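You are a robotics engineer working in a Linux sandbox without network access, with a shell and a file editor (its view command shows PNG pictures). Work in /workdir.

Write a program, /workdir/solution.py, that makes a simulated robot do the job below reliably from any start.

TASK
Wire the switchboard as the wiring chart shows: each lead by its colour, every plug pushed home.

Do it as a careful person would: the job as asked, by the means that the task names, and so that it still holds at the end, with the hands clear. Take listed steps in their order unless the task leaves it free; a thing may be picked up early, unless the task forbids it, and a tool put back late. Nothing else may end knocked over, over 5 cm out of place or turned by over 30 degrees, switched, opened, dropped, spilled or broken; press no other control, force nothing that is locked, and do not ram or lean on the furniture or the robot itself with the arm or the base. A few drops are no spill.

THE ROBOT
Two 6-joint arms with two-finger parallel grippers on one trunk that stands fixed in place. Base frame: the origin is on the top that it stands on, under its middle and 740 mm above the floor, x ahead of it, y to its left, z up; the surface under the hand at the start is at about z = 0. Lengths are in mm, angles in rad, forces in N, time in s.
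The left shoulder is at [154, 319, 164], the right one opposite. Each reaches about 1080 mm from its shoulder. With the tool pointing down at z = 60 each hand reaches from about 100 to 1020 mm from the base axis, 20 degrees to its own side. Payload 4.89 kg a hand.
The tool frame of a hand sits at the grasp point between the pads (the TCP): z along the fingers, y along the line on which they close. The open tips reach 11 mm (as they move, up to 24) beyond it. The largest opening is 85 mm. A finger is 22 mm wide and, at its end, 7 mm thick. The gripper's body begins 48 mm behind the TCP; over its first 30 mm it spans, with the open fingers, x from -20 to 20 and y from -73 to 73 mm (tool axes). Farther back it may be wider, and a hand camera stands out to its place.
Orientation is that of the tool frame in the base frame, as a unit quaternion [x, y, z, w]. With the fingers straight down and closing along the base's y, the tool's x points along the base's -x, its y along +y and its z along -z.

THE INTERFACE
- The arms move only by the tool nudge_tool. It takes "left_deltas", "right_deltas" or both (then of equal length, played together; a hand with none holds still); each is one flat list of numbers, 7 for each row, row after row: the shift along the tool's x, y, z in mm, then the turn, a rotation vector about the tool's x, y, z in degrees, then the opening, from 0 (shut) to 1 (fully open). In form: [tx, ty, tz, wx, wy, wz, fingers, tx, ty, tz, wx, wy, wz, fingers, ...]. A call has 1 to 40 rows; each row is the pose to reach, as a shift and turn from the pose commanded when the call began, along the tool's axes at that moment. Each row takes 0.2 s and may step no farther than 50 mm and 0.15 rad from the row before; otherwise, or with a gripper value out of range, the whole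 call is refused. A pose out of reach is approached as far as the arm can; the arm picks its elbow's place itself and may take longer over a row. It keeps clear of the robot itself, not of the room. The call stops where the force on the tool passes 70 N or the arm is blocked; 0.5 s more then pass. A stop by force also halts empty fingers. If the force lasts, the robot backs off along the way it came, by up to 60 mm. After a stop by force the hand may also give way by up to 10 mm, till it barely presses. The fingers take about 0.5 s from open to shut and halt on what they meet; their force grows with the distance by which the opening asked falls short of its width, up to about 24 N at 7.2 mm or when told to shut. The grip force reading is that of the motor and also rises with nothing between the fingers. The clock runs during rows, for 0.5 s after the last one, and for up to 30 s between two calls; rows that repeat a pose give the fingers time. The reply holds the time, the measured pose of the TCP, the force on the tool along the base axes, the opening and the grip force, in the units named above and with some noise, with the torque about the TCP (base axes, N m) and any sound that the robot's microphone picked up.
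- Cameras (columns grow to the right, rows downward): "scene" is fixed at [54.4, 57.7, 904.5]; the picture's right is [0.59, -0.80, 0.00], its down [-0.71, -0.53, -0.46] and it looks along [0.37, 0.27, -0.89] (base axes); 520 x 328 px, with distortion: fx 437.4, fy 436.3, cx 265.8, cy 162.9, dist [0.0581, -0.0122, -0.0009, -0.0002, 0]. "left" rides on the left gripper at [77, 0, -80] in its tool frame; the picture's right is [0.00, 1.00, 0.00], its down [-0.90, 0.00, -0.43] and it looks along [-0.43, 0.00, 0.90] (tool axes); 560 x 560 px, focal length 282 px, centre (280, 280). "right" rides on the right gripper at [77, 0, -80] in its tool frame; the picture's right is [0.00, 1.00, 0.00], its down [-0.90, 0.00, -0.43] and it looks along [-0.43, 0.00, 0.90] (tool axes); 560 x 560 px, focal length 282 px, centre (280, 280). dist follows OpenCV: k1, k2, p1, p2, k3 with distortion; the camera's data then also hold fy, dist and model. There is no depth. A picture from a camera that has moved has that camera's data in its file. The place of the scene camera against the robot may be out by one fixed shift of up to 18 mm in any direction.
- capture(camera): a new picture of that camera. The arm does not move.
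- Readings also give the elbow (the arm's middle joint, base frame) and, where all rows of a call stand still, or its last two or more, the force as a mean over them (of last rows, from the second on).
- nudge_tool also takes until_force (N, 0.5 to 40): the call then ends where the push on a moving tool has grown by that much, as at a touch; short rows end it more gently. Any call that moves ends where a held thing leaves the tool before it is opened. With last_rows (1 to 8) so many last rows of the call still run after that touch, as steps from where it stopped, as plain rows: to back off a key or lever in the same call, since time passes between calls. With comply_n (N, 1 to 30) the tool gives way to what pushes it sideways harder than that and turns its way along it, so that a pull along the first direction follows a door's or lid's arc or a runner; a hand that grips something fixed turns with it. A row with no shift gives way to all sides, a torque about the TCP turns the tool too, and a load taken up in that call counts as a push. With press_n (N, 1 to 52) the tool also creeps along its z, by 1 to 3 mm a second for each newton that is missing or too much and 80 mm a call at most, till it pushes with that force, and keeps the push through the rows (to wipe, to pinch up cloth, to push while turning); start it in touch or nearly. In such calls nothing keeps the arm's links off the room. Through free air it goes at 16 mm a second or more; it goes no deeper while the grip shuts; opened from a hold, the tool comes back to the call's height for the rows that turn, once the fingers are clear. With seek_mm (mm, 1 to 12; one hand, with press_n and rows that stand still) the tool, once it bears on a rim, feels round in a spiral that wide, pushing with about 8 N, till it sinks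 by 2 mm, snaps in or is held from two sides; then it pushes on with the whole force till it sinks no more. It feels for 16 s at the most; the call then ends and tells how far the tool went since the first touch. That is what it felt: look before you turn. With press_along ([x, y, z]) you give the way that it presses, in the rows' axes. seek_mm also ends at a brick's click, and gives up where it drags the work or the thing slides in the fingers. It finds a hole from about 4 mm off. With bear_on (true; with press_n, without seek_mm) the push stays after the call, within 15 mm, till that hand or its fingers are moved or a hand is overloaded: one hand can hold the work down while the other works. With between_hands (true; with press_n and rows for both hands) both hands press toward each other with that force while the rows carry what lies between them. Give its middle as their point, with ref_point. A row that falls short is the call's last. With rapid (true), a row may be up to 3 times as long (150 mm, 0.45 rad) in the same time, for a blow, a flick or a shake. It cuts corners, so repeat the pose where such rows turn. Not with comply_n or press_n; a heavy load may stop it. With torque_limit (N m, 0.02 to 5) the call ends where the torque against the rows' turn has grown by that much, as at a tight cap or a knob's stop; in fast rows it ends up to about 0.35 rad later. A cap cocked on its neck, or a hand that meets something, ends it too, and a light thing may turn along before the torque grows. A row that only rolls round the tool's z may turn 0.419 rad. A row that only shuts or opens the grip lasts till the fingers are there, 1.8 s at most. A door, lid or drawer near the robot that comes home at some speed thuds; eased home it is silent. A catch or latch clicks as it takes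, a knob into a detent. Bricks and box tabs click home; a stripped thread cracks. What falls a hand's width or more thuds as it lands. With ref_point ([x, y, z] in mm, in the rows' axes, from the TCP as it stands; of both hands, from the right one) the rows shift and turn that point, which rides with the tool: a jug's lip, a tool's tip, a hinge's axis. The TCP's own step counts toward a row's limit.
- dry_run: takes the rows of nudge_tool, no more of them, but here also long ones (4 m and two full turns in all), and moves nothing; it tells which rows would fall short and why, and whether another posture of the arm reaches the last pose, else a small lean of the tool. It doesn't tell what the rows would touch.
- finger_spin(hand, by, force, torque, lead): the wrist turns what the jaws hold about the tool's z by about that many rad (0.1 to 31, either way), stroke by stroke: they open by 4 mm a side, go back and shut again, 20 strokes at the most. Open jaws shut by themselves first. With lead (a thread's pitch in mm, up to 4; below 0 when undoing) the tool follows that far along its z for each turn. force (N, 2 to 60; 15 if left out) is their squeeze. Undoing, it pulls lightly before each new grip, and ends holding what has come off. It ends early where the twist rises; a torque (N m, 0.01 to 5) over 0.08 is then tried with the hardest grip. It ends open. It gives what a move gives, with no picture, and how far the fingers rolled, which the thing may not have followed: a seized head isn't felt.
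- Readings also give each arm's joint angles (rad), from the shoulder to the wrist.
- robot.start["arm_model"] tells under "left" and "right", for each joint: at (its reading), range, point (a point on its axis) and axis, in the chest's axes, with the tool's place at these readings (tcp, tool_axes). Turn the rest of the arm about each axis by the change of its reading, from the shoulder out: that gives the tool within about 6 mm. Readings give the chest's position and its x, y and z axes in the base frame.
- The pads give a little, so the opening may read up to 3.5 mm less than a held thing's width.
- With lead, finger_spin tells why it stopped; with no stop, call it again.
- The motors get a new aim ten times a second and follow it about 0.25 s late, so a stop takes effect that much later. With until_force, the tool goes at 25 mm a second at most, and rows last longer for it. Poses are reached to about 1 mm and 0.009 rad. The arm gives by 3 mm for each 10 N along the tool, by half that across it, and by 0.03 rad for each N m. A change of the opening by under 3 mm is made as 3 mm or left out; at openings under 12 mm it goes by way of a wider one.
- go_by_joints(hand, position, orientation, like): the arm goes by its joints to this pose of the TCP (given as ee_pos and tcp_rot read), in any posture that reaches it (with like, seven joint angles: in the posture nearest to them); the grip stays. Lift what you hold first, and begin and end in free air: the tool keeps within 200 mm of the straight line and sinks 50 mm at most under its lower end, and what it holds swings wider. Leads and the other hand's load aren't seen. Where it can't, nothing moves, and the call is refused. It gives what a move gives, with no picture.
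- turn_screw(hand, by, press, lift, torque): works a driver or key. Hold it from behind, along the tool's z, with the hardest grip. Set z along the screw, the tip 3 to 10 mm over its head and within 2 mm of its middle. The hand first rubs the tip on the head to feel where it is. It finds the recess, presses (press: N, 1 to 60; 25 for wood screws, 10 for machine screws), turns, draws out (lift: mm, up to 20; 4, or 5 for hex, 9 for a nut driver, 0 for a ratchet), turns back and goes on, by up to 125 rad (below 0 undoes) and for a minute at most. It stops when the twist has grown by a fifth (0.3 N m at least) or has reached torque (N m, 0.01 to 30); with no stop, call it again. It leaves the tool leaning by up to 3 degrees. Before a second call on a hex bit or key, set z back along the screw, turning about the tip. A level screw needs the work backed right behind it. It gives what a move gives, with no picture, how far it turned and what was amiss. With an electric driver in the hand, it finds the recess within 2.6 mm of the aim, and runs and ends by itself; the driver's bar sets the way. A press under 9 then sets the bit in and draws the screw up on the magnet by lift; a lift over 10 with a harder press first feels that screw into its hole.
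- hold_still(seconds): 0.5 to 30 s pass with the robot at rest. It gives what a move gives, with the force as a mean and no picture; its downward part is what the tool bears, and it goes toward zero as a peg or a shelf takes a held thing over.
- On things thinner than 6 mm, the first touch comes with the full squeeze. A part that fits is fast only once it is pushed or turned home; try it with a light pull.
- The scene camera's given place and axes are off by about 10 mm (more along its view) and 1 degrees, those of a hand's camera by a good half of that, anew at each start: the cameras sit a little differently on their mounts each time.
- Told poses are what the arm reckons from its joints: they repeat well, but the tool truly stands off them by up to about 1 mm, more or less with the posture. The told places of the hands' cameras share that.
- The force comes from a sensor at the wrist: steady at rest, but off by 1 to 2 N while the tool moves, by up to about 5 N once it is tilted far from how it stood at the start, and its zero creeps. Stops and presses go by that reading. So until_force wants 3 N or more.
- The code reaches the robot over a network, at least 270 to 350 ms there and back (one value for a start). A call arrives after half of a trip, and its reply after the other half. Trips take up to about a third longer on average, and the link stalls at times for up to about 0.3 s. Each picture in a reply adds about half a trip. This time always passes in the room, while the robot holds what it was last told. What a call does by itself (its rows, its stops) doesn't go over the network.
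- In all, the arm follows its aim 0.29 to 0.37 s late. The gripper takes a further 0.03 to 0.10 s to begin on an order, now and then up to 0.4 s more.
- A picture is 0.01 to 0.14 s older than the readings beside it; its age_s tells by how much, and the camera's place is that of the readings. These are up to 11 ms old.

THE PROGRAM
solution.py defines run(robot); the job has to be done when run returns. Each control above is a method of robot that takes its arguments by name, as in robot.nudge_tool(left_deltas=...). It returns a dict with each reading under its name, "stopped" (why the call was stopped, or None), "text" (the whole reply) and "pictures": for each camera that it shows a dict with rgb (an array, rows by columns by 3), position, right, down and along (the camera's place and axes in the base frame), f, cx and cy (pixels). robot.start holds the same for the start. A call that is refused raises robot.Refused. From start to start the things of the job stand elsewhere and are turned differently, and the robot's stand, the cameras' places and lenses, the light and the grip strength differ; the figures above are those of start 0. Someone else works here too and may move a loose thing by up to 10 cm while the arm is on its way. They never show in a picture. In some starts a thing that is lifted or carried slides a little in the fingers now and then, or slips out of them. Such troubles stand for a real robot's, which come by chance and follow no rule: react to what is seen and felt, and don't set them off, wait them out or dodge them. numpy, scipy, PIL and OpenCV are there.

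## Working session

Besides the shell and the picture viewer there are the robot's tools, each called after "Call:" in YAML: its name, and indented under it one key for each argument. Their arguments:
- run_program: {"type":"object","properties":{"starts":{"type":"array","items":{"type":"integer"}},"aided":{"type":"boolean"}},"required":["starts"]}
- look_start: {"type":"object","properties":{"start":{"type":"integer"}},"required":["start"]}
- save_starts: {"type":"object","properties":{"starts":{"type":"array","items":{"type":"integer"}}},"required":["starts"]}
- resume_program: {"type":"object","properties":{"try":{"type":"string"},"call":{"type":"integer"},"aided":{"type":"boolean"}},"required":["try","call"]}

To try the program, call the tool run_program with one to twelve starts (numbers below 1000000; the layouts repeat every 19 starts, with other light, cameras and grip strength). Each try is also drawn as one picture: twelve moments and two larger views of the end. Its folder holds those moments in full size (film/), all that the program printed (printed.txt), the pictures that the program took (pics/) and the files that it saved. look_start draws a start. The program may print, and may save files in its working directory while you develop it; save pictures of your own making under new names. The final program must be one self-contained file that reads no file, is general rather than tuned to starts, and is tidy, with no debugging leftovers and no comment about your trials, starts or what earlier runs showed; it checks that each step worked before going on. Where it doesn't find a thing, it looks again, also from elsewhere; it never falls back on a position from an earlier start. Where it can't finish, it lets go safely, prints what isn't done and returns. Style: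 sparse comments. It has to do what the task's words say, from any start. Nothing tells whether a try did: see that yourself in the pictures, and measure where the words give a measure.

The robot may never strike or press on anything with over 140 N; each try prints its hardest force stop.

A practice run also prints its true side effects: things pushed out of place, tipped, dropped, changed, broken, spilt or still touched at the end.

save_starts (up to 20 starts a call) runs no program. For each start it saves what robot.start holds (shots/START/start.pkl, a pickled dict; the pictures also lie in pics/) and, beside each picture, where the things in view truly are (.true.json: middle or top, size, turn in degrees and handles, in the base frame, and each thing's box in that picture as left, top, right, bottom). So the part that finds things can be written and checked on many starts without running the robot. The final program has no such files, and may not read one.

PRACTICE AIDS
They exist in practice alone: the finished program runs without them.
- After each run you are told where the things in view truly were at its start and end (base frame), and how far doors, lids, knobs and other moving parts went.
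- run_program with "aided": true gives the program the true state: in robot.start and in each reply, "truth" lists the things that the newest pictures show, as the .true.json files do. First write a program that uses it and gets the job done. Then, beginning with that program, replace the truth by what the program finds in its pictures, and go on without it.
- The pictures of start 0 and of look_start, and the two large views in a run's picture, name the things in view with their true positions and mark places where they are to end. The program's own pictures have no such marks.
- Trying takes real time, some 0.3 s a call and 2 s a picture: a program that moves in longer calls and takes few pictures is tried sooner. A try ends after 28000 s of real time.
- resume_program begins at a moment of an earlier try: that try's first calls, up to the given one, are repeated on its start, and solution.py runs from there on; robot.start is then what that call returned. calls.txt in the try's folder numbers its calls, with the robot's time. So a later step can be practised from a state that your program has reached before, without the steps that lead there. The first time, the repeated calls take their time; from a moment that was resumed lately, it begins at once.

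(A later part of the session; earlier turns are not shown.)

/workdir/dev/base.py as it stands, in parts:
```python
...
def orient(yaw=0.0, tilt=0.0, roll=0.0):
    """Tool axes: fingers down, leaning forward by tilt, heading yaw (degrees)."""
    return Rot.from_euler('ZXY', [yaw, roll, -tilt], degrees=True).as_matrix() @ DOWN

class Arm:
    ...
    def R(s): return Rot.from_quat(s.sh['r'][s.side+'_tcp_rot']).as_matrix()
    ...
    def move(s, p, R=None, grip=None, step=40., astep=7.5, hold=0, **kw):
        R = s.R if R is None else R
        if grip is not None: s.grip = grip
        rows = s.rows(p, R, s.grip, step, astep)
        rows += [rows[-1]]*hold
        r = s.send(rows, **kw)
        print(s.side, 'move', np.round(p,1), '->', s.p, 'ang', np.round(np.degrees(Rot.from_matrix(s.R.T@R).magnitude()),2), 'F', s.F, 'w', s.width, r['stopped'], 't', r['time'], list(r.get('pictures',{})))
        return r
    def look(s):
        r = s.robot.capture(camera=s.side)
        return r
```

View /workdir/runs/003_start0/film.png

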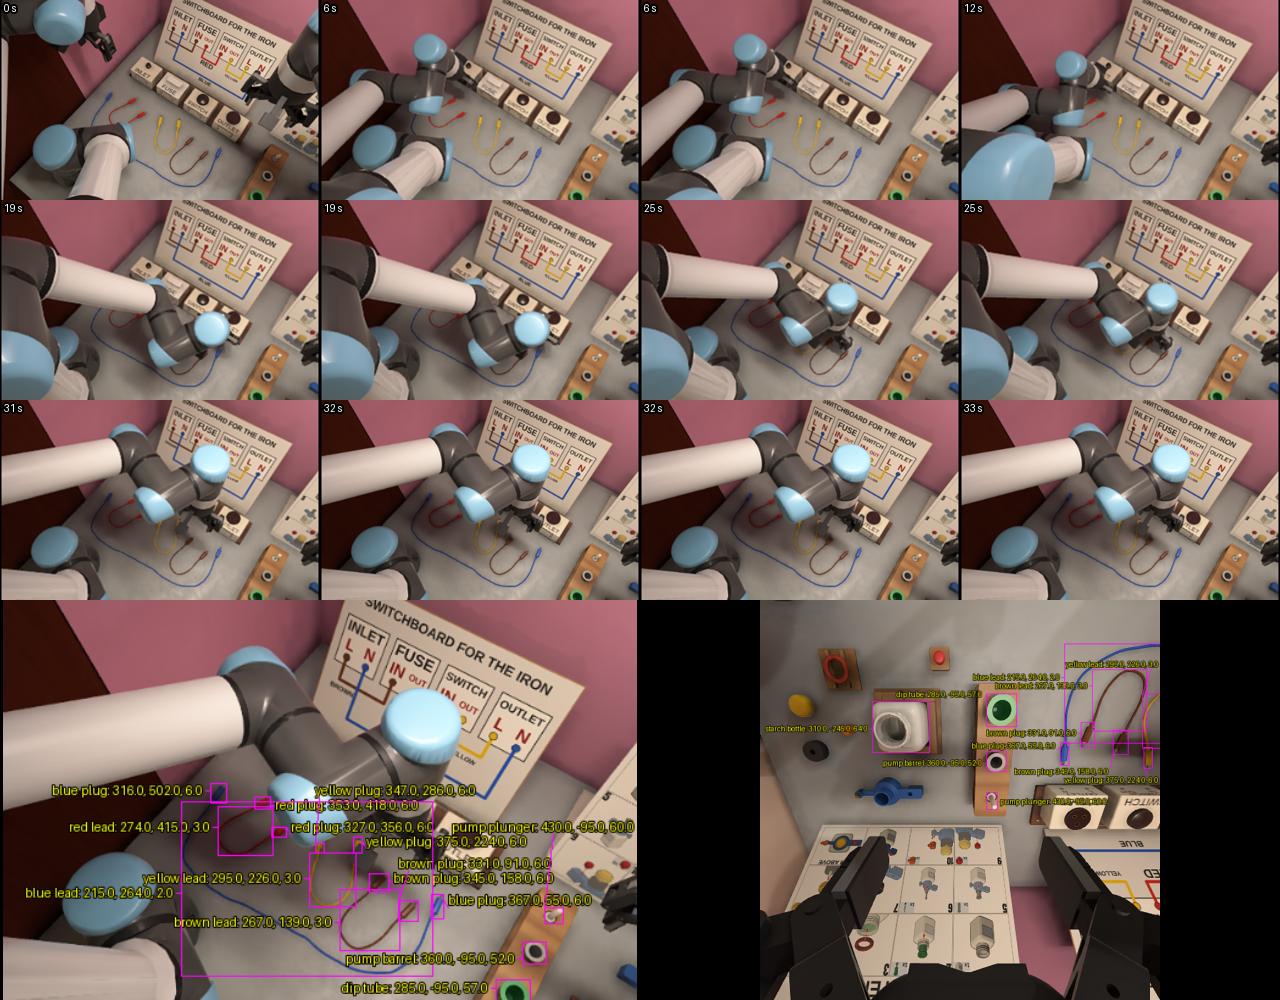

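```bash
cd /workdir/runs/003_start0; ls . pics film; cat calls.txt | cut -c1-300; python3 -c "
import pickle
log=pickle.load(open('log.pkl','rb'))
for a,b in log[2:7]: print(a['text']); print('----')
"
```

```text
.:
calls.txt
film
film.png
log.pkl
pics
printed.txt
solution.py

film:
00_0s.png
01_6s.png
02_6s.png
03_12s.png
04_19s.png
05_19s.png
06_25s.png
07_25s.png
08_31s.png
09_32s.png
10_32s.png
11_33s.png

pics:
000_left.json
000_left.png
000_right.json
000_right.png
000_scene.json
000_scene.png
003_left.json
003_left.png
006_left.json
006_left.png
008_left.json
008_left.png
010_left.json
010_left.png
013_left.json
013_left.png
015_left.json
015_left.png
017_left.json
017_left.png
020_left.json
020_left.png
022_left.json
022_left.png
025_left.json
025_left.png
027_left.json
027_left.png
029_left.json
029_left.png
032_left.json
032_left.png
033_scene.json
033_scene.png
1 1.8 s nudge_tool
2 4.0 s nudge_tool
3 4.3 s capture
4 6.5 s nudge_tool
5 6.8 s capture
6 8.4 s nudge_tool
7 8.8 s capture
8 10.7 s nudge_tool
9 11.1 s capture
10 12.5 s nudge_tool
11 12.8 s capture
12 15.2 s nudge_tool
13 15.5 s capture
14 16.9 s nudge_tool
15 17.2 s capture
16 19.2 s nudge_tool
17 19.6 s capture
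18 21.7 s nudge_tool
19 22.1 s capture
20 24.6 s nudge_tool
21 25.0 s capture
22 26.8 s nudge_tool
23 27.1 s capture
24 29.1 s nudge_tool
25 29.4 s capture
26 31.4 s nudge_tool
27 31.8 s capture
28 32.3 s capture
time: 8.4
left_ee_pos: [400.2, 400.1, 79.6]
left_tcp_rot: [-0.001, 0.979, 0.003, 0.203]
left_contact_force: [-0.2, -0.3, 1.1]
left_wrist_torque: [0.06, 0.03, 0.03]
left_width: 85.2
left_finger_force: 0.1
left_joint angles: [-0.49, -0.34, 0.0, 2.777, 2.803, 1.388, -0.454]
left_elbow: [-61.9, 347.1, 565.1]
left hand out of reach, approached as far as the arm can: row 2 (row 2: the arm would meet the robot's body; short by 20.0 mm and 0.035 rad)
right_ee_pos: [349.9, -149.5, 329.7]
right_tcp_rot: [0.0, 1.0, 0.0, 0.001]
right_contact_force: [-0.2, 0.4, 0.6]
right_wrist_torque: [-0.06, -0.01, -0.01]
right_width: 85.2
right_finger_force: 0.1
right_joint angles: [0.407, -0.284, 0.0, 1.855, 1.574, 1.571, 0.407]
right_elbow: [-51.9, -461.0, 571.9]
left joints allow a turn about the tool's z of: [2.443, -3.491]
chest position: [0.0, -0.0, 164.1]
chest axes: [[1.0, 0.0, 0.0], [0.0, 1.0, 0.0], [0.0, 0.0, 1.0]]
----
time: 10.7
left_ee_pos: [400.8, 400.6, 79.0]
left_tcp_rot: [-0.001, 0.979, 0.003, 0.203]
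left_contact_force: [-0.4, -0.8, 0.7]
left_wrist_torque: [0.13, 0.0, 0.06]
left_width: 25.7
left_finger_force: 0.1
left_joint angles: [-0.492, -0.335, 0.0, 2.777, 2.81, 1.388, -0.456]
left_elbow: [-59.9, 348.0, 565.1]
left hand out of reach, approached as far as the arm can: row 1 (row 1: the arm would meet the robot's body; short by 39.0 mm and 0.035 rad)
right_ee_pos: [349.9, -149.5, 329.7]
right_tcp_rot: [0.0, 1.0, 0.0, 0.001]
right_contact_force: [-0.1, 0.4, 0.6]
right_wrist_torque: [-0.05, 0.01, -0.01]
right_width: 85.2
right_finger_force: 0.0
right_joint angles: [0.407, -0.284, 0.0, 1.855, 1.574, 1.571, 0.407]
right_elbow: [-51.9, -461.0, 571.9]
left joints allow a turn about the tool's z of: [2.443, -3.491]
chest position: [0.0, -0.0, 164.1]
chest axes: [[1.0, 0.0, 0.0], [0.0, 1.0, 0.0], [0.0, 0.0, 1.0]]
----
time: 12.5
left_ee_pos: [400.9, 399.0, 77.9]
left_tcp_rot: [-0.001, 0.979, 0.003, 0.203]
left_contact_force: [-0.2, -0.8, 0.7]
left_wrist_torque: [0.12, 0.01, 0.06]
left_width: 25.7
left_finger_force: 0.1
left_joint angles: [-0.485, -0.328, 0.0, 2.779, 2.82, 1.389, -0.449]
left_elbow: [-57.9, 349.9, 566.0]
left hand out of reach, approached as far as the arm can: row 1 (row 1: the arm would meet the robot's body; short by 34.0 mm and 0.017 rad)
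right_ee_pos: [349.9, -149.5, 329.7]
right_tcp_rot: [0.0, 1.0, 0.0, 0.001]
right_contact_force: [-0.1, 0.2, 0.3]
right_wrist_torque: [-0.03, -0.01, 0.0]
right_width: 85.2
right_finger_force: 0.1
right_joint angles: [0.407, -0.284, 0.0, 1.855, 1.574, 1.571, 0.407]
right_elbow: [-51.9, -461.0, 571.9]
left joints allow a turn about the tool's z of: [2.618, -3.491]
chest position: [0.0, -0.0, 164.1]
chest axes: [[1.0, 0.0, 0.0], [0.0, 1.0, 0.0], [0.0, 0.0, 1.0]]
----
time: 15.2
left_ee_pos: [416.0, 211.6, 44.2]
left_tcp_rot: [-0.011, 0.977, 0.021, 0.213]
left_contact_force: [-14.8, 42.7, 2.2]
left_wrist_torque: [0.68, 0.12, 0.79]
left_width: 67.9
left_finger_force: 19.7
left_joint angles: [0.302, 0.143, 0.0, 2.588, 3.133, 1.738, 0.29]
left_elbow: [116.0, 395.1, 585.0]
right_ee_pos: [349.9, -149.8, 329.7]
right_tcp_rot: [0.001, 1.0, 0.0, 0.001]
right_contact_force: [-0.1, 0.1, 0.3]
right_wrist_torque: [-0.02, 0.0, 0.01]
right_width: 85.2
right_finger_force: 0.0
right_joint angles: [0.407, -0.284, 0.0, 1.857, 1.574, 1.571, 0.407]
right_elbow: [-51.9, -461.0, 571.9]
left joints allow a turn about the tool's z of: [3.316, -2.793]
chest position: [0.0, -0.0, 164.1]
chest axes: [[1.0, 0.0, 0.0], [0.0, 1.0, 0.0], [0.0, 0.0, 1.0]]
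----
time: 16.9
left_ee_pos: [417.3, 205.1, 40.7]
left_tcp_rot: [-0.008, 0.977, 0.012, 0.214]
left_contact_force: [-3.3, 14.2, 5.2]
left_wrist_torque: [-0.21, 0.07, -0.4]
left_width: 80.9
left_finger_force: 18.4
left_joint angles: [0.304, 0.162, 0.0, 2.587, 3.156, 1.721, 0.29]
left_elbow: [124.0, 393.0, 582.9]
right_ee_pos: [349.8, -149.7, 329.7]
right_tcp_rot: [0.0, 1.0, 0.0, 0.001]
right_contact_force: [0.2, -0.1, 0.0]
right_wrist_torque: [0.0, 0.05, 0.01]
right_width: 85.2
right_finger_force: 0.1
right_joint angles: [0.407, -0.284, 0.0, 1.855, 1.574, 1.571, 0.407]
right_elbow: [-51.9, -461.0, 571.9]
left joints allow a turn about the tool's z of: [3.316, -2.618]
chest position: [0.0, -0.1, 164.1]
chest axes: [[1.0, -0.0001, 0.0001], [0.0001, 1.0, 0.0], [-0.0001, 0.0, 1.0]]
stops so far: 1, the hardest at 79 N
stopped in row 2 (left hand): the force on the tool passed its limit at 79 N (the readings are from after the stop); the commanded pose is now the measured one
----
```

```bash
cd /workdir; cat > dev/mont.py <<'EOF'
import sys, cv2, numpy as np
def mont(files, out, cols=3, flip=False, scale=1.0):
    ims=[]
    for f in files:
        im=cv2.imread(f) if isinstance(f,str) else f
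        if flip: im=np.ascontiguousarray(im[::-1,::-1])
        if scale!=1: im=cv2.resize(im,None,fx=scale,fy=scale,interpolation=cv2.INTER_CUBIC if scale>1 else cv2.INTER_AREA)
        if isinstance(f,str): cv2.putText(im,f.split('/')[-1],(5,15),0,0.5,(0,255,0),1)
        ims.append(im)
    H=max(i.shape[0] for i in ims); W=max(i.shape[1] for i in ims)
    ims=[cv2.copyMakeBorder(i,0,H-i.shape[0],0,W-i.shape[1],cv2.BORDER_CONSTANT) for i in ims]
    while len(ims)%cols: ims.append(np.zeros_like(ims[0]))
    cv2.imwrite(out,np.vstack([np.hstack(ims[k:k+cols]) for k in range(0,len(ims),cols)]))
if __name__=='__main__':
    mont(sys.argv[2:], sys.argv[1], flip=True)
EOF
P=runs/003_start0/pics; python3 dev/mont.py v/m1.png $P/{003,006,008,010,015,017}_left.png;  python3 dev/mont.py v/m2.png $P/{020,022,025,027,029,032}_left.png
```

```text
(no output)
```

View /workdir/v/m1.png

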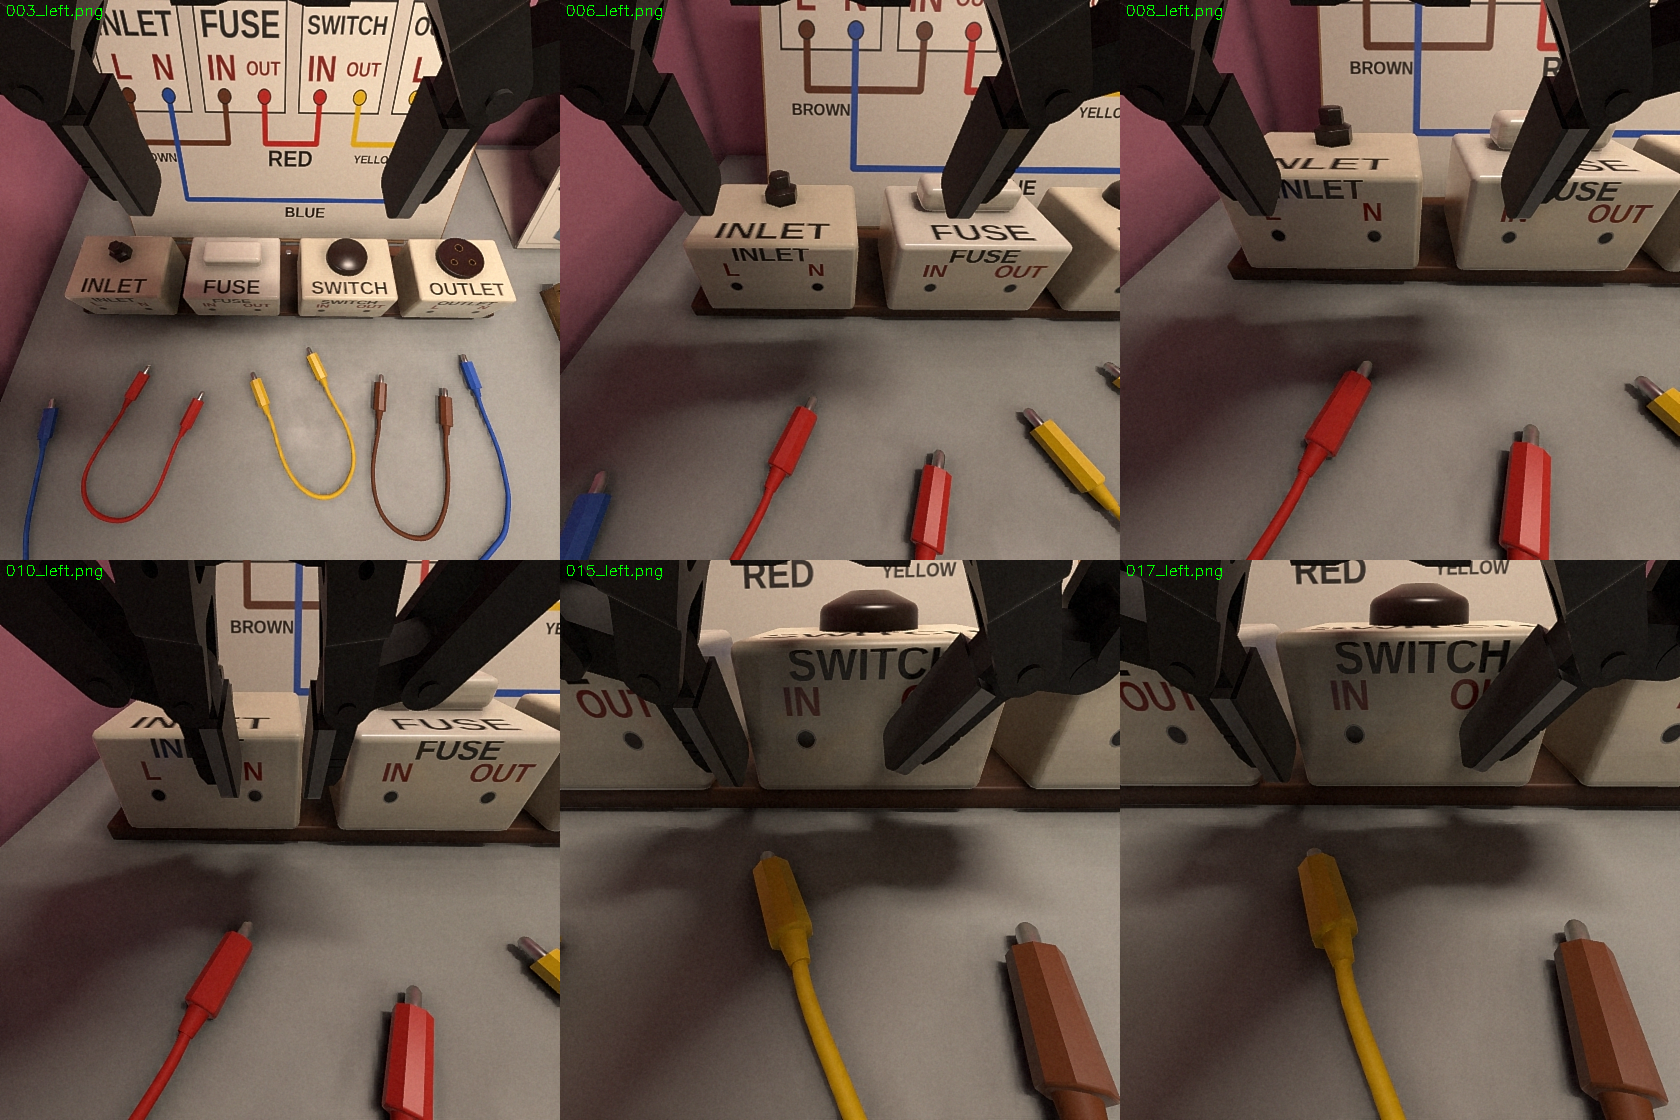

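View /workdir/v/m2.png

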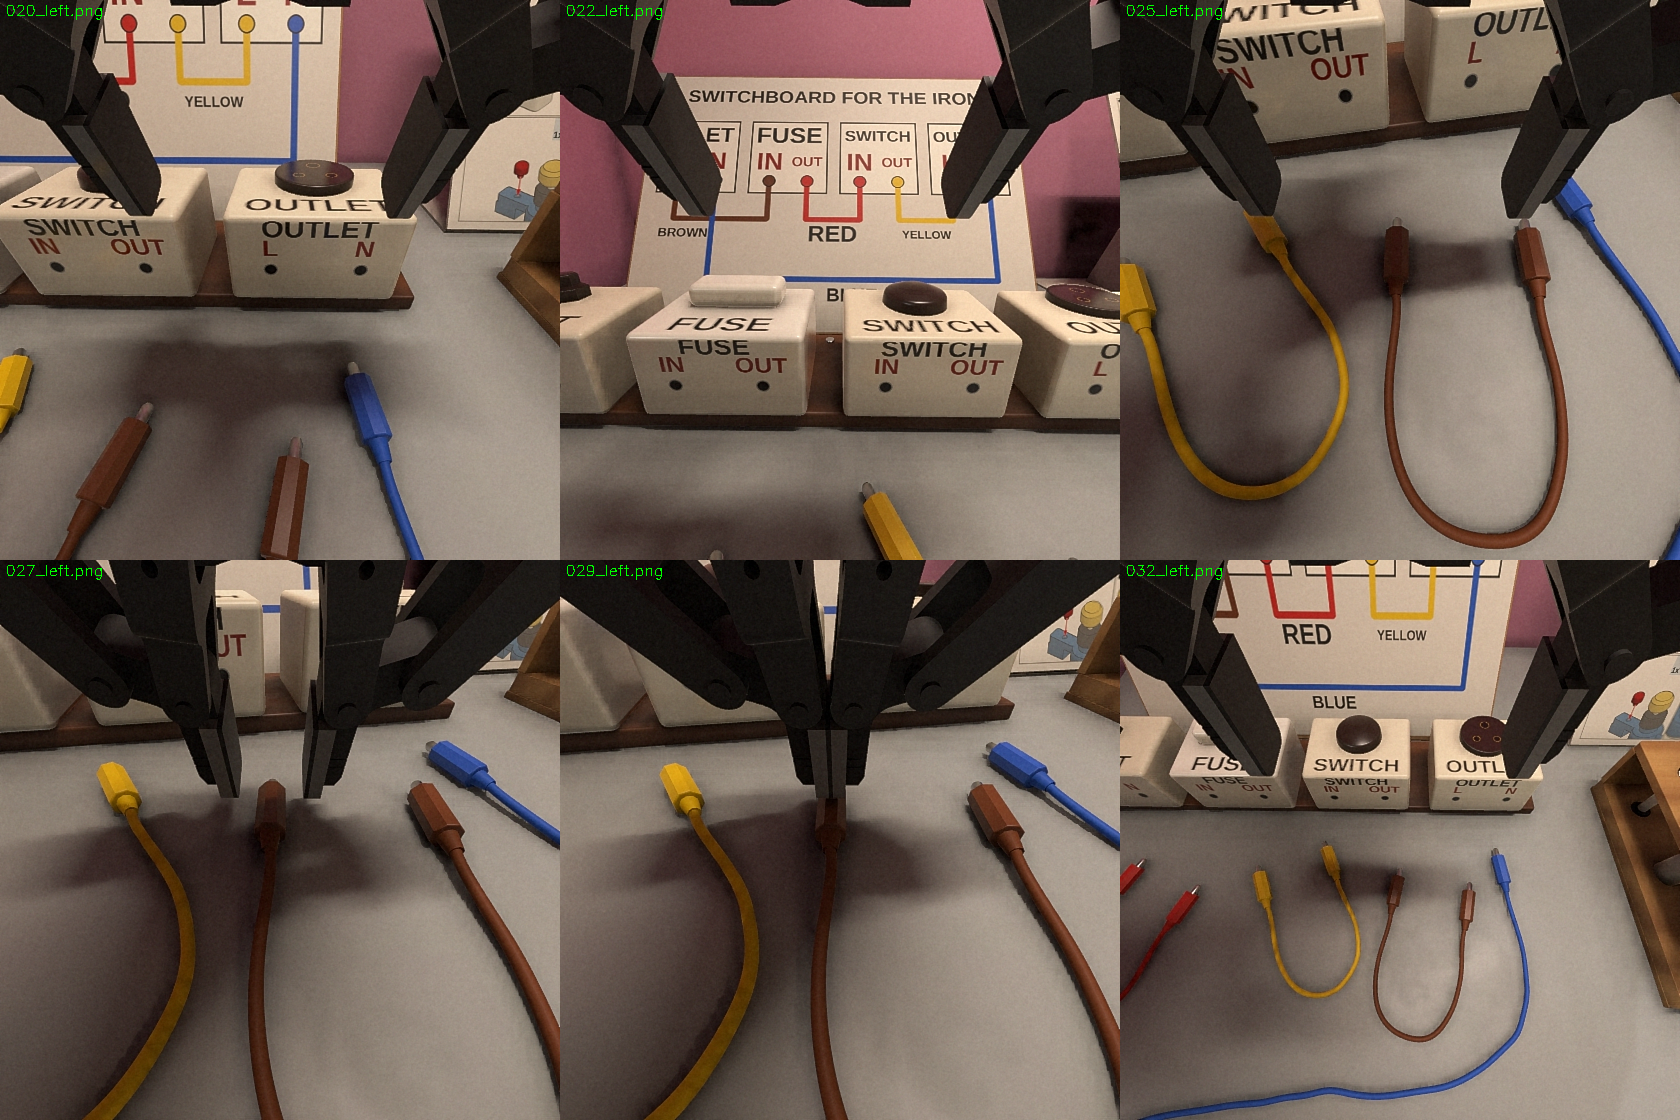

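```bash
cd /workdir; cat > dev/geo.py <<'EOF'
import numpy as np, json, cv2
def load(path):
    c=json.load(open(path.replace('.png','.json')))
    for k in ('position','right','down','along'): c[k]=np.array(c[k],float)
    c['rgb']=cv2.imread(path)[:,:,::-1].copy()
    return c
def ray(c,u,v):
    d=c['along']+c['right']*(u-c['cx'])/c['f']+c['down']*(v-c['cy'])/c['f']
    return d/np.linalg.norm(d)
def proj(c,P):
    d=np.asarray(P,float)-c['position']; z=d@c['along']
    return np.stack([c['cx']+c['f']*(d@c['right'])/z, c['cy']+c['f']*(d@c['down'])/z],-1)
def tri(obs):
    A=np.zeros((3,3)); b=np.zeros(3)
    for c,u,v in obs:
        d=ray(c,u,v); M=np.eye(3)-np.outer(d,d); A+=M; b+=M@c['position']
    P=np.linalg.solve(A,b)
    return P,[np.round(proj(c,P)-[u,v],1).tolist() for c,u,v in obs]
def plane(c,u,v,axis,val):
    d=ray(c,u,v); return c['position']+d*(val-c['position'][axis])/d[axis]
EOF
python3 - <<'EOF'
import sys; sys.path.insert(0,'dev')
from geo import *
C={n:load(f'runs/003_start0/pics/{n:03d}_left.png') for n in (3,6,8,10,15,17,20,22,25,27,32)}
print({k:v for k,v in C[3].items() if k!='rgb'})
off={3:(0,0),6:(560,0),8:(1120,0),10:(0,560),15:(560,560),17:(1120,560),20:(0,0),22:(560,0),25:(1120,0),27:(0,560),32:(1120,560)}
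def o(n,x,y): return (C[n],559-(x-off[n][0]),559-(y-off[n][1]))
S={'inL':[o(6,737,286),o(8,1279,236),o(3,98,311)],
'inN':[o(6,818,287),o(8,1374,236),o(3,146,311)],
'fuI':[o(6,930,288),o(8,1509,237),o(22,676,385),o(3,210,312)],
'fuO':[o(6,1011,289),o(8,1605,238),o(22,763,386),o(15,633,740),o(3,258,313)],
'swI':[o(22,885,387),o(15,806,739),o(20,57,267),o(32,1342,796)],
'swO':[o(22,973,388),o(20,146,268),o(25,1345,96),o(32,1385,797)],
'ouL':[o(22,1095,389),o(20,271,269),o(25,1470,81),o(32,1455,798)],
'ouN':[o(20,360,270),o(32,1510,799),o(3,481,315)],
'sw top front left':[o(22,843,338),o(15,731,642),o(32,1302,778)],
'out top front right':[o(20,416,218),o(32,1543,779),o(3,516,300)],
'board front right top':[o(20,413,297),o(32,1534,808),o(25,1620,130)][:2],
'knob top':[o(22,914,287),o(3,347,255),o(32,1359,728)],
'chart red dot L':[o(22,807,181),o(3,264,97),o(6,973,31)],
'chart blue corner R':[o(22,997,281),o(20,295,159),o(32,1463,688)],
}
for k,v in S.items():
    P,e=tri(v); print(k,np.round(P,1),e)
EOF
```

```text
{'position': array([323.4, 270.5, 340.5]), 'right': array([-0.0018,  1.    , -0.0028]), 'down': array([0.9049, 0.0028, 0.4255]), 'along': array([ 0.4255, -0.0018, -0.9049]), 'f': 282.3, 'cx': 280.0, 'cy': 280.0, 'age_s': 0.021}
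inL [422.5 464.4  44.9] [[2.1, 0.1], [3.8, 2.5], [-3.4, -0.4]]
inN [422.7 414.4  44. ] [[1.2, 0.4], [1.3, 1.4], [-1.5, -0.7]]
fuI [422.7 344.5  41.8] [[0.6, -0.9], [1.2, -1.2], [1.0, 3.4], [-1.5, -0.5]]
fuO [422.5 293.5  41.9] [[-0.3, 0.1], [-1.8, -0.3], [-0.9, 4.0], [1.0, -5.9], [0.4, 0.3]]
swI [425.1 221.7  41.6] [[-3.2, 7.4], [-4.6, -2.7], [-6.1, -0.9], [6.1, -3.2]]
swO [424.6 173.4  42.6] [[1.2, 9.0], [-0.9, 0.5], [-1.7, -6.6], [0.8, -2.3]]
ouL [424.8 103.3  42. ] [[3.0, 8.9], [-0.0, 0.2], [-0.8, -6.7], [0.5, -1.8]]
ouN [418.8  53.2  49. ] [[-4.8, 4.1], [1.8, -2.3], [1.3, 0.5]]
sw top front left [425.7 246.6  72.7] [[-3.2, 6.0], [2.4, -8.2], [0.5, -1.3]]
out top front right [426.4  30.1  73.5] [[-1.7, 0.6], [0.8, -0.3], [0.1, 0.2]]
board front right top [434.1  10.1  12.1] [[-1.4, 0.1], [0.8, 0.0]]
knob top [476.  197.4  80.9] [[-0.3, 1.4], [-0.4, 1.8], [0.4, -3.1]]
chart red dot L [624.4 285.9 151.2] [[-0.6, 1.5], [-0.5, -1.1], [1.8, -1.2]]
chart blue corner R [570.5  84.6  54.8] [[0.4, 3.8], [-0.6, -3.2], [0.4, -1.2]]
```

```bash
cd /workdir; cat dev/base.py > solution.py; cat >> solution.py <<'EOF'

def run(robot):
    sh = {'r': robot.start}
    L, Rr = Arm(robot,'left',sh), Arm(robot,'right',sh)
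    log=[]
    def shot(a):
        r=a.look(); log.append((dict(sh['r'],pictures=None), r)); return r
    Rr.move([350,-200,330], orient())
    L.move([370,260,260], orient()); shot(L)
    L.move([370,260,200], orient(0,20)); shot(L)
    L.move([370,360,140], orient(0,10)); shot(L)
    L.move([370,360,140], orient(35,10)); shot(L)
    L.move([370,330,140], orient(-35,10)); shot(L)
    L.move([370,160,140], orient(35,10)); shot(L)
    L.move([370,160,140], orient(-35,10)); shot(L)
    L.move([370,160,140], orient(0,35)); shot(L)
    L.move([370,200,140], orient(0,-12)); shot(L)
    L.move([370,200,140], orient(0,10,20)); shot(L)
    L.move([370,200,140], orient(0,10,-20)); shot(L)
    L.move([370,260,100], orient(0,0)); shot(L)
    L.move([370,260,100], orient(0,0), grip=0, hold=3); shot(L)
    L.move([370,260,100], orient(0,0), grip=0.14, hold=3); shot(L)
    L.move([370,260,100], orient(0,0), grip=0.5, hold=3); shot(L)
    for y in (0,100,200,300,350,400,450,500,550):
        line=[]
        for x in (160,200,240,270,300,330,400):
            s=''
            for yaw in (-90,0,90):
                d=L.R.T@(np.array([x,y,25.])-L.p); w=Rot.from_matrix(L.R.T@orient(yaw)).as_rotvec(degrees=True)
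                r=robot.dry_run(left_deltas=[*map(float,d),*map(float,w),0.3])
                if (y,x,yaw) in ((0,400,0),(400,200,0)): print(r)
                s+= 'X' if 'short by' in r['text'] else '.'
            line.append(s)
        print(y,line)
    pickle.dump(log, open('log.pkl','wb'))
EOF
```

```text
(no output)
```

Call:
run_program:
  starts: [0]
  aided: true

```text
start 0: the program ran to its end; ended at 108 s after 220 calls; force stops 0; side effects: none; picture: runs/004_start0/film.png
truly, at the start (base frame, mm): brown lead middle [267.0, 139.0, 3.0]; brown plug middle [345.0, 158.0, 6.0], turned -101.0 degrees; brown plug middle [331.0, 91.0, 6.0], turned -101.0 degrees; red lead middle [274.0, 415.0, 3.0]; red plug middle [353.0, 418.0, 6.0], turned -113.0 degrees; red plug middle [327.0, 356.0, 6.0], turned -113.0 degrees; yellow lead middle [295.0, 226.0, 3.0]; yellow plug middle [347.0, 286.0, 6.0], turned -66.0 degrees; yellow plug middle [375.0, 224.0, 6.0], turned -66.0 degrees; blue lead middle [215.0, 264.0, 2.0]; blue plug middle [316.0, 502.0, 6.0], turned -84.0 degrees; blue plug middle [367.0, 55.0, 6.0], turned -83.0 degrees; pump plunger middle [430.0, -95.0, 60.0], turned -90.0 degrees; pump barrel middle [360.0, -95.0, 52.0], turned -90.0 degrees; dip tube middle [285.0, -95.0, 57.0], turned -90.0 degrees; starch bottle middle [310.0, -245.0, 64.0], turned -90.0 degrees
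truly, at the end (base frame, mm): brown lead middle [267.0, 139.0, 3.0]; brown plug middle [345.0, 158.0, 6.0], turned -101.0 degrees; brown plug middle [331.0, 91.0, 6.0], turned -101.0 degrees; red lead middle [274.0, 415.0, 3.0]; red plug middle [353.0, 418.0, 6.0], turned -113.0 degrees; red plug middle [327.0, 356.0, 6.0], turned -113.0 degrees; yellow lead middle [295.0, 226.0, 3.0]; yellow plug middle [347.0, 286.0, 6.0], turned -66.0 degrees; yellow plug middle [375.0, 224.0, 6.0], turned -66.0 degrees; blue lead middle [215.0, 264.0, 2.0]; blue plug middle [316.0, 502.0, 6.0], turned -84.0 degrees; blue plug middle [367.0, 55.0, 6.0], turned -83.0 degrees; wiring chart middle [638.0, 255.0, 132.0], turned -90.0 degrees; starch bottle middle [310.0, -245.0, 64.0], turned -90.0 degrees; dip tube middle [285.0, -95.0, 57.0], turned -90.0 degrees; pump barrel middle [360.0, -95.0, 52.0], turned -90.0 degrees
7.0, 139.0, 3.0], 'corners': [[324.0, 162.0, 6.0], [241.0, 168.0, 2.0], [229.0, 127.0, 2.0], [311.0, 95.0, 6.0]], 'top_z': 6.0}, {'name': 'brown plug', 'centre': [345.0, 158.0, 6.0], 'size': [12.0, 12.0, 46.0], 'yaw': -101.0, 'tilt': 90, 'foot_top_z': [0.0, 12.0]}, {'name': 'brown plug', 'centre': [331.0, 91.0, 6.0], 'size': [12.0, 12.0, 46.0], 'yaw': -101.0, 'tilt': 90, 'foot_top_z': [0.0, 12.0]}, {'name': 'red lead', 'centre': [274.0, 415.0, 3.0], 'corners': [[334.0, 426.0, 6.0], [262.0, 452.0, 2.0], [238.0, 402.0, 2.0], [308.0, 364.0, 6.0]], 'top_z': 6.0}, {'name': 'red plug', 'centre': [353.0, 418.0, 6.0], 'size': [12.0, 12.0, 46.0], 'yaw': -113.0, 'tilt': 90, 'foot_top_z': [0.0, 12.0]}, {'name': 'red plug', 'centre': [327.0, 356.0, 6.0], 'size': [12.0, 12.0, 46.0], 'yaw': -113.0, 'tilt': 90, 'foot_top_z': [0.0, 12.0]}, {'name': 'yellow lead', 'centre': [295.0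, 226.0, 3.0], 'corners': [[356.0, 216.0, 6.0], [328.0, 278.0, 6.0], [257.0, 234.0, 2.0], [281.0, 192.0, 2.0]], 'top_z': 6.0}, {'name': 'yellow plug', 'centre': [347.0, 286.0, 6.0], 'size': [12.0, 12.0, 46.0], 'yaw': -66.0, 'tilt': 90, 'foot_top_z': [0.0, 12.0]}, {'name': 'yellow plug', 'centre': [375.0, 224.0, 6.0], 'size': [12.0, 12.0, 46.0], 'yaw': -66.0, 'tilt': 90, 'foot_top_z': [0.0, 12.0]}, {'name': 'blue lead', 'centre': [215.0, 264.0, 2.0], 'corners': [[347.0, 52.0, 6.0], [296.0, 500.0, 6.0], [182.0, 469.0, 2.0], [231.0, 60.0, 2.0]], 'top_z': 6.0}, {'name': 'blue plug', 'centre': [316.0, 502.0, 6.0], 'size': [12.0, 12.0, 46.0], 'yaw': -84.0, 'tilt': 90, 'foot_top_z': [0.0, 12.0]}, {'name': 'blue plug', 'centre': [367.0, 55.0, 6.0], 'size': [12.0, 12.0, 46.0], 'yaw': -83.0, 'tilt': 90, 'foot_top_z': [0.0, 12.0]}, {'name': 'wiring chart', 'centre': [638.0, 255.0, 132.0], 'size': [420.0, 194.0, 264.0], 'yaw': -90.0, 'tilt': 0, 'foot_top_z': [0.0, 264.0]}, {'name': 'starch bottle', 'centre': [310.0, -245.0, 64.0], 'size': [72.0, 72.0, 115.0], 'yaw': -90.0, 'tilt': 0, 'foot_top_z': [6.0, 121.0]}, {'name': 'dip tube', 'centre': [285.0, -95.0, 57.0], 'size': [40.0, 40.0, 103.0], 'yaw': -90.0, 'tilt': 0, 'foot_top_z': [6.0, 109.0]}, {'name': 'pump barrel', 'centre': [360.0, -95.0, 52.0], 'size': [30.0, 30.0, 91.0], 'yaw': -90.0, 'tilt': 0, 'foot_top_z': [6.0, 97.0]}], 'pictures': {}}
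400 ['XXX', 'XXX', 'XXX', 'XXX', 'XXX', '...', '...']
450 ['XXX', 'XXX', 'XXX', 'XXX', 'XXX', '...', '...']
500 ['XXX', 'XXX', 'XXX', 'XXX', '...', '...', '...']
550 ['XXX', 'XXX', 'XXX', 'XXX', '...', '...', '...']
```

```bash
cd /workdir; ls runs; cat runs/004*/printed.txt | cut -c1-600
```

```text
002_start1
003_start0
004_start0
right move [ 350 -200  330] -> [ 349.7 -200.2  329.7] ang 0.26 F [ 0.9 -0.1  0.2] w 85.2 None t 2.0 []
left move [370 260 260] -> [369.3 259.8 260. ] ang 0.38 F [ 0.2  0.6 -0.4] w 85.2 None t 4.2 []
left move [370 260 200] -> [370.5 260.  200.2] ang 0.23 F [-0.1 -0.6  0.4] w 85.2 None t 6.3 []
left move [370 360 140] -> [370.5 360.4 139.8] ang 0.42 F [-0.1 -0.7 -0.1] w 85.2 None t 8.4 []
left move [370 360 140] -> [369.8 359.9 140.1] ang 0.3 F [0.  0.  0.1] w 85.2 None t 10.8 []
left move [370 330 140] -> [370.  330.2 140.4] ang 0.39 F [-0.4 -0.2  0. ] w 85.2 None t 14.4 []
left move [370 160 140] -> [370.2 159.7 139.2] ang 0.1 F [0.6 0.5 0.4] w 85.2 None t 18.0 []
left move [370 160 140] -> [369.7 160.  140.2] ang 0.32 F [-0.1 -0.2  0.5] w 85.2 None t 21.6 []
left move [370 160 140] -> [369.9 160.2 141.3] ang 0.36 F [ 0.  -0.8  0.8] w 85.2 None t 24.3 []
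left move [370 200 140] -> [370.2 199.8 139.3] ang 0.13 F [ 0.2 -0.3  0.2] w 85.2 None t 27.4 []
left move [370 200 140] -> [370.1 200.1 139.6] ang 0.13 F [0.4 0.6 0. ] w 85.2 None t 29.7 []
left move [370 200 140] -> [369.9 199.8 140.2] ang 0.32 F [ 0.1 -0.4  0.3] w 85.2 None t 32.5 []
left move [370 260 100] -> [369.8 260.2 100.1] ang 0.26 F [ 0.  -0.3  0.6] w 85.2 None t 34.6 []
left move [370 260 100] -> [369.7 260.2 100. ] ang 0.26 F [ 0.  -0.3  0.1] w 0.0 None t 36.8 []
left move [370 260 100] -> [370.4 259.5 100. ] ang 0.32 F [-0.2 -0.2  0. ] w 12.0 None t 39.1 []
left move [370 260 100] -> [369.8 260.2  99.9] ang 0.32 F [-0.1  0.   0.4] w 42.7 None t 41.4 []
{'stopped': None, 'text': 'every row is in reach', 'every row is in reach': '', 'truth': [{'name': 'brown lead', 'centre': [267.0, 139.0, 3.0], 'corners': [[324.0, 162.0, 6.0], [241.0, 168.0, 2.0], [229.0, 127.0, 2.0], [311.0, 95.0, 6.0]], 'top_z': 6.0}, {'name': 'brown plug', 'centre': [345.0, 158.0, 6.0], 'size': [12.0, 12.0, 46.0], 'yaw': -101.0, 'tilt': 90, 'foot_top_z': [0.0, 12.0]}, {'name': 'brown plug', 'centre': [331.0, 91.0, 6.0], 'size': [12.0, 12.0, 46.0], 'yaw': -101.0, 'tilt': 90, 'foot_top_z': [0.0, 12.0]}, {'name': 'red lead', 'centre': [274.0, 415.0, 3.0], 'corners': [[334.0, 
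0 ['...', '...', '...', '...', '...', '...', '...']
100 ['...', '...', '...', '...', '...', '...', '...']
200 ['XXX', '...', '...', '...', '...', '...', '...']
300 ['XXX', 'XXX', 'XXX', 'XXX', '...', '...', '...']
350 ['XXX', 'XXX', 'XXX', 'XXX', '...', '...', '...']
{'stopped': None, 'text': "left hand would fall short: row 1 (row 1: the arm would meet the robot's body; short by 99.0 mm and 0.0 rad; no clear posture reaches the last pose from here; it does with the tool turned by [0.0, 0.524, 0.0] rad about the base axes)", 'left hand would fall short': "row 1 (row 1: the arm would meet the robot's body; short by 99.0 mm and 0.0 rad; no clear posture reaches the last pose from here; it does with the tool turned by [0.0, 0.524, 0.0] rad about the base axes)", 'truth': [{'name': 'brown lead', 'centre': [267.0, 139.0, 3.0], 'corners': [[324.0, 162.0, 6.0], [
400 ['XXX', 'XXX', 'XXX', 'XXX', 'XXX', '...', '...']
450 ['XXX', 'XXX', 'XXX', 'XXX', 'XXX', '...', '...']
500 ['XXX', 'XXX', 'XXX', 'XXX', '...', '...', '...']
550 ['XXX', 'XXX', 'XXX', 'XXX', '...', '...', '...']
```

```bash
cd /workdir; P=runs/004_start0/pics; ls $P | grep png | tr '\n' ' '; F=($(ls $P/*_left.png)); python3 dev/mont.py v/m1.png ${F[@]:1:6};  python3 dev/mont.py v/m2.png ${F[@]:7:9}
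```

```text
000_left.png 000_right.png 000_scene.png 003_left.png 006_left.png 008_left.png 010_left.png 013_left.png 015_left.png 018_left.png 020_left.png 023_left.png 025_left.png 028_left.png 030_left.png 032_left.png 035_left.png 037_left.png 
```

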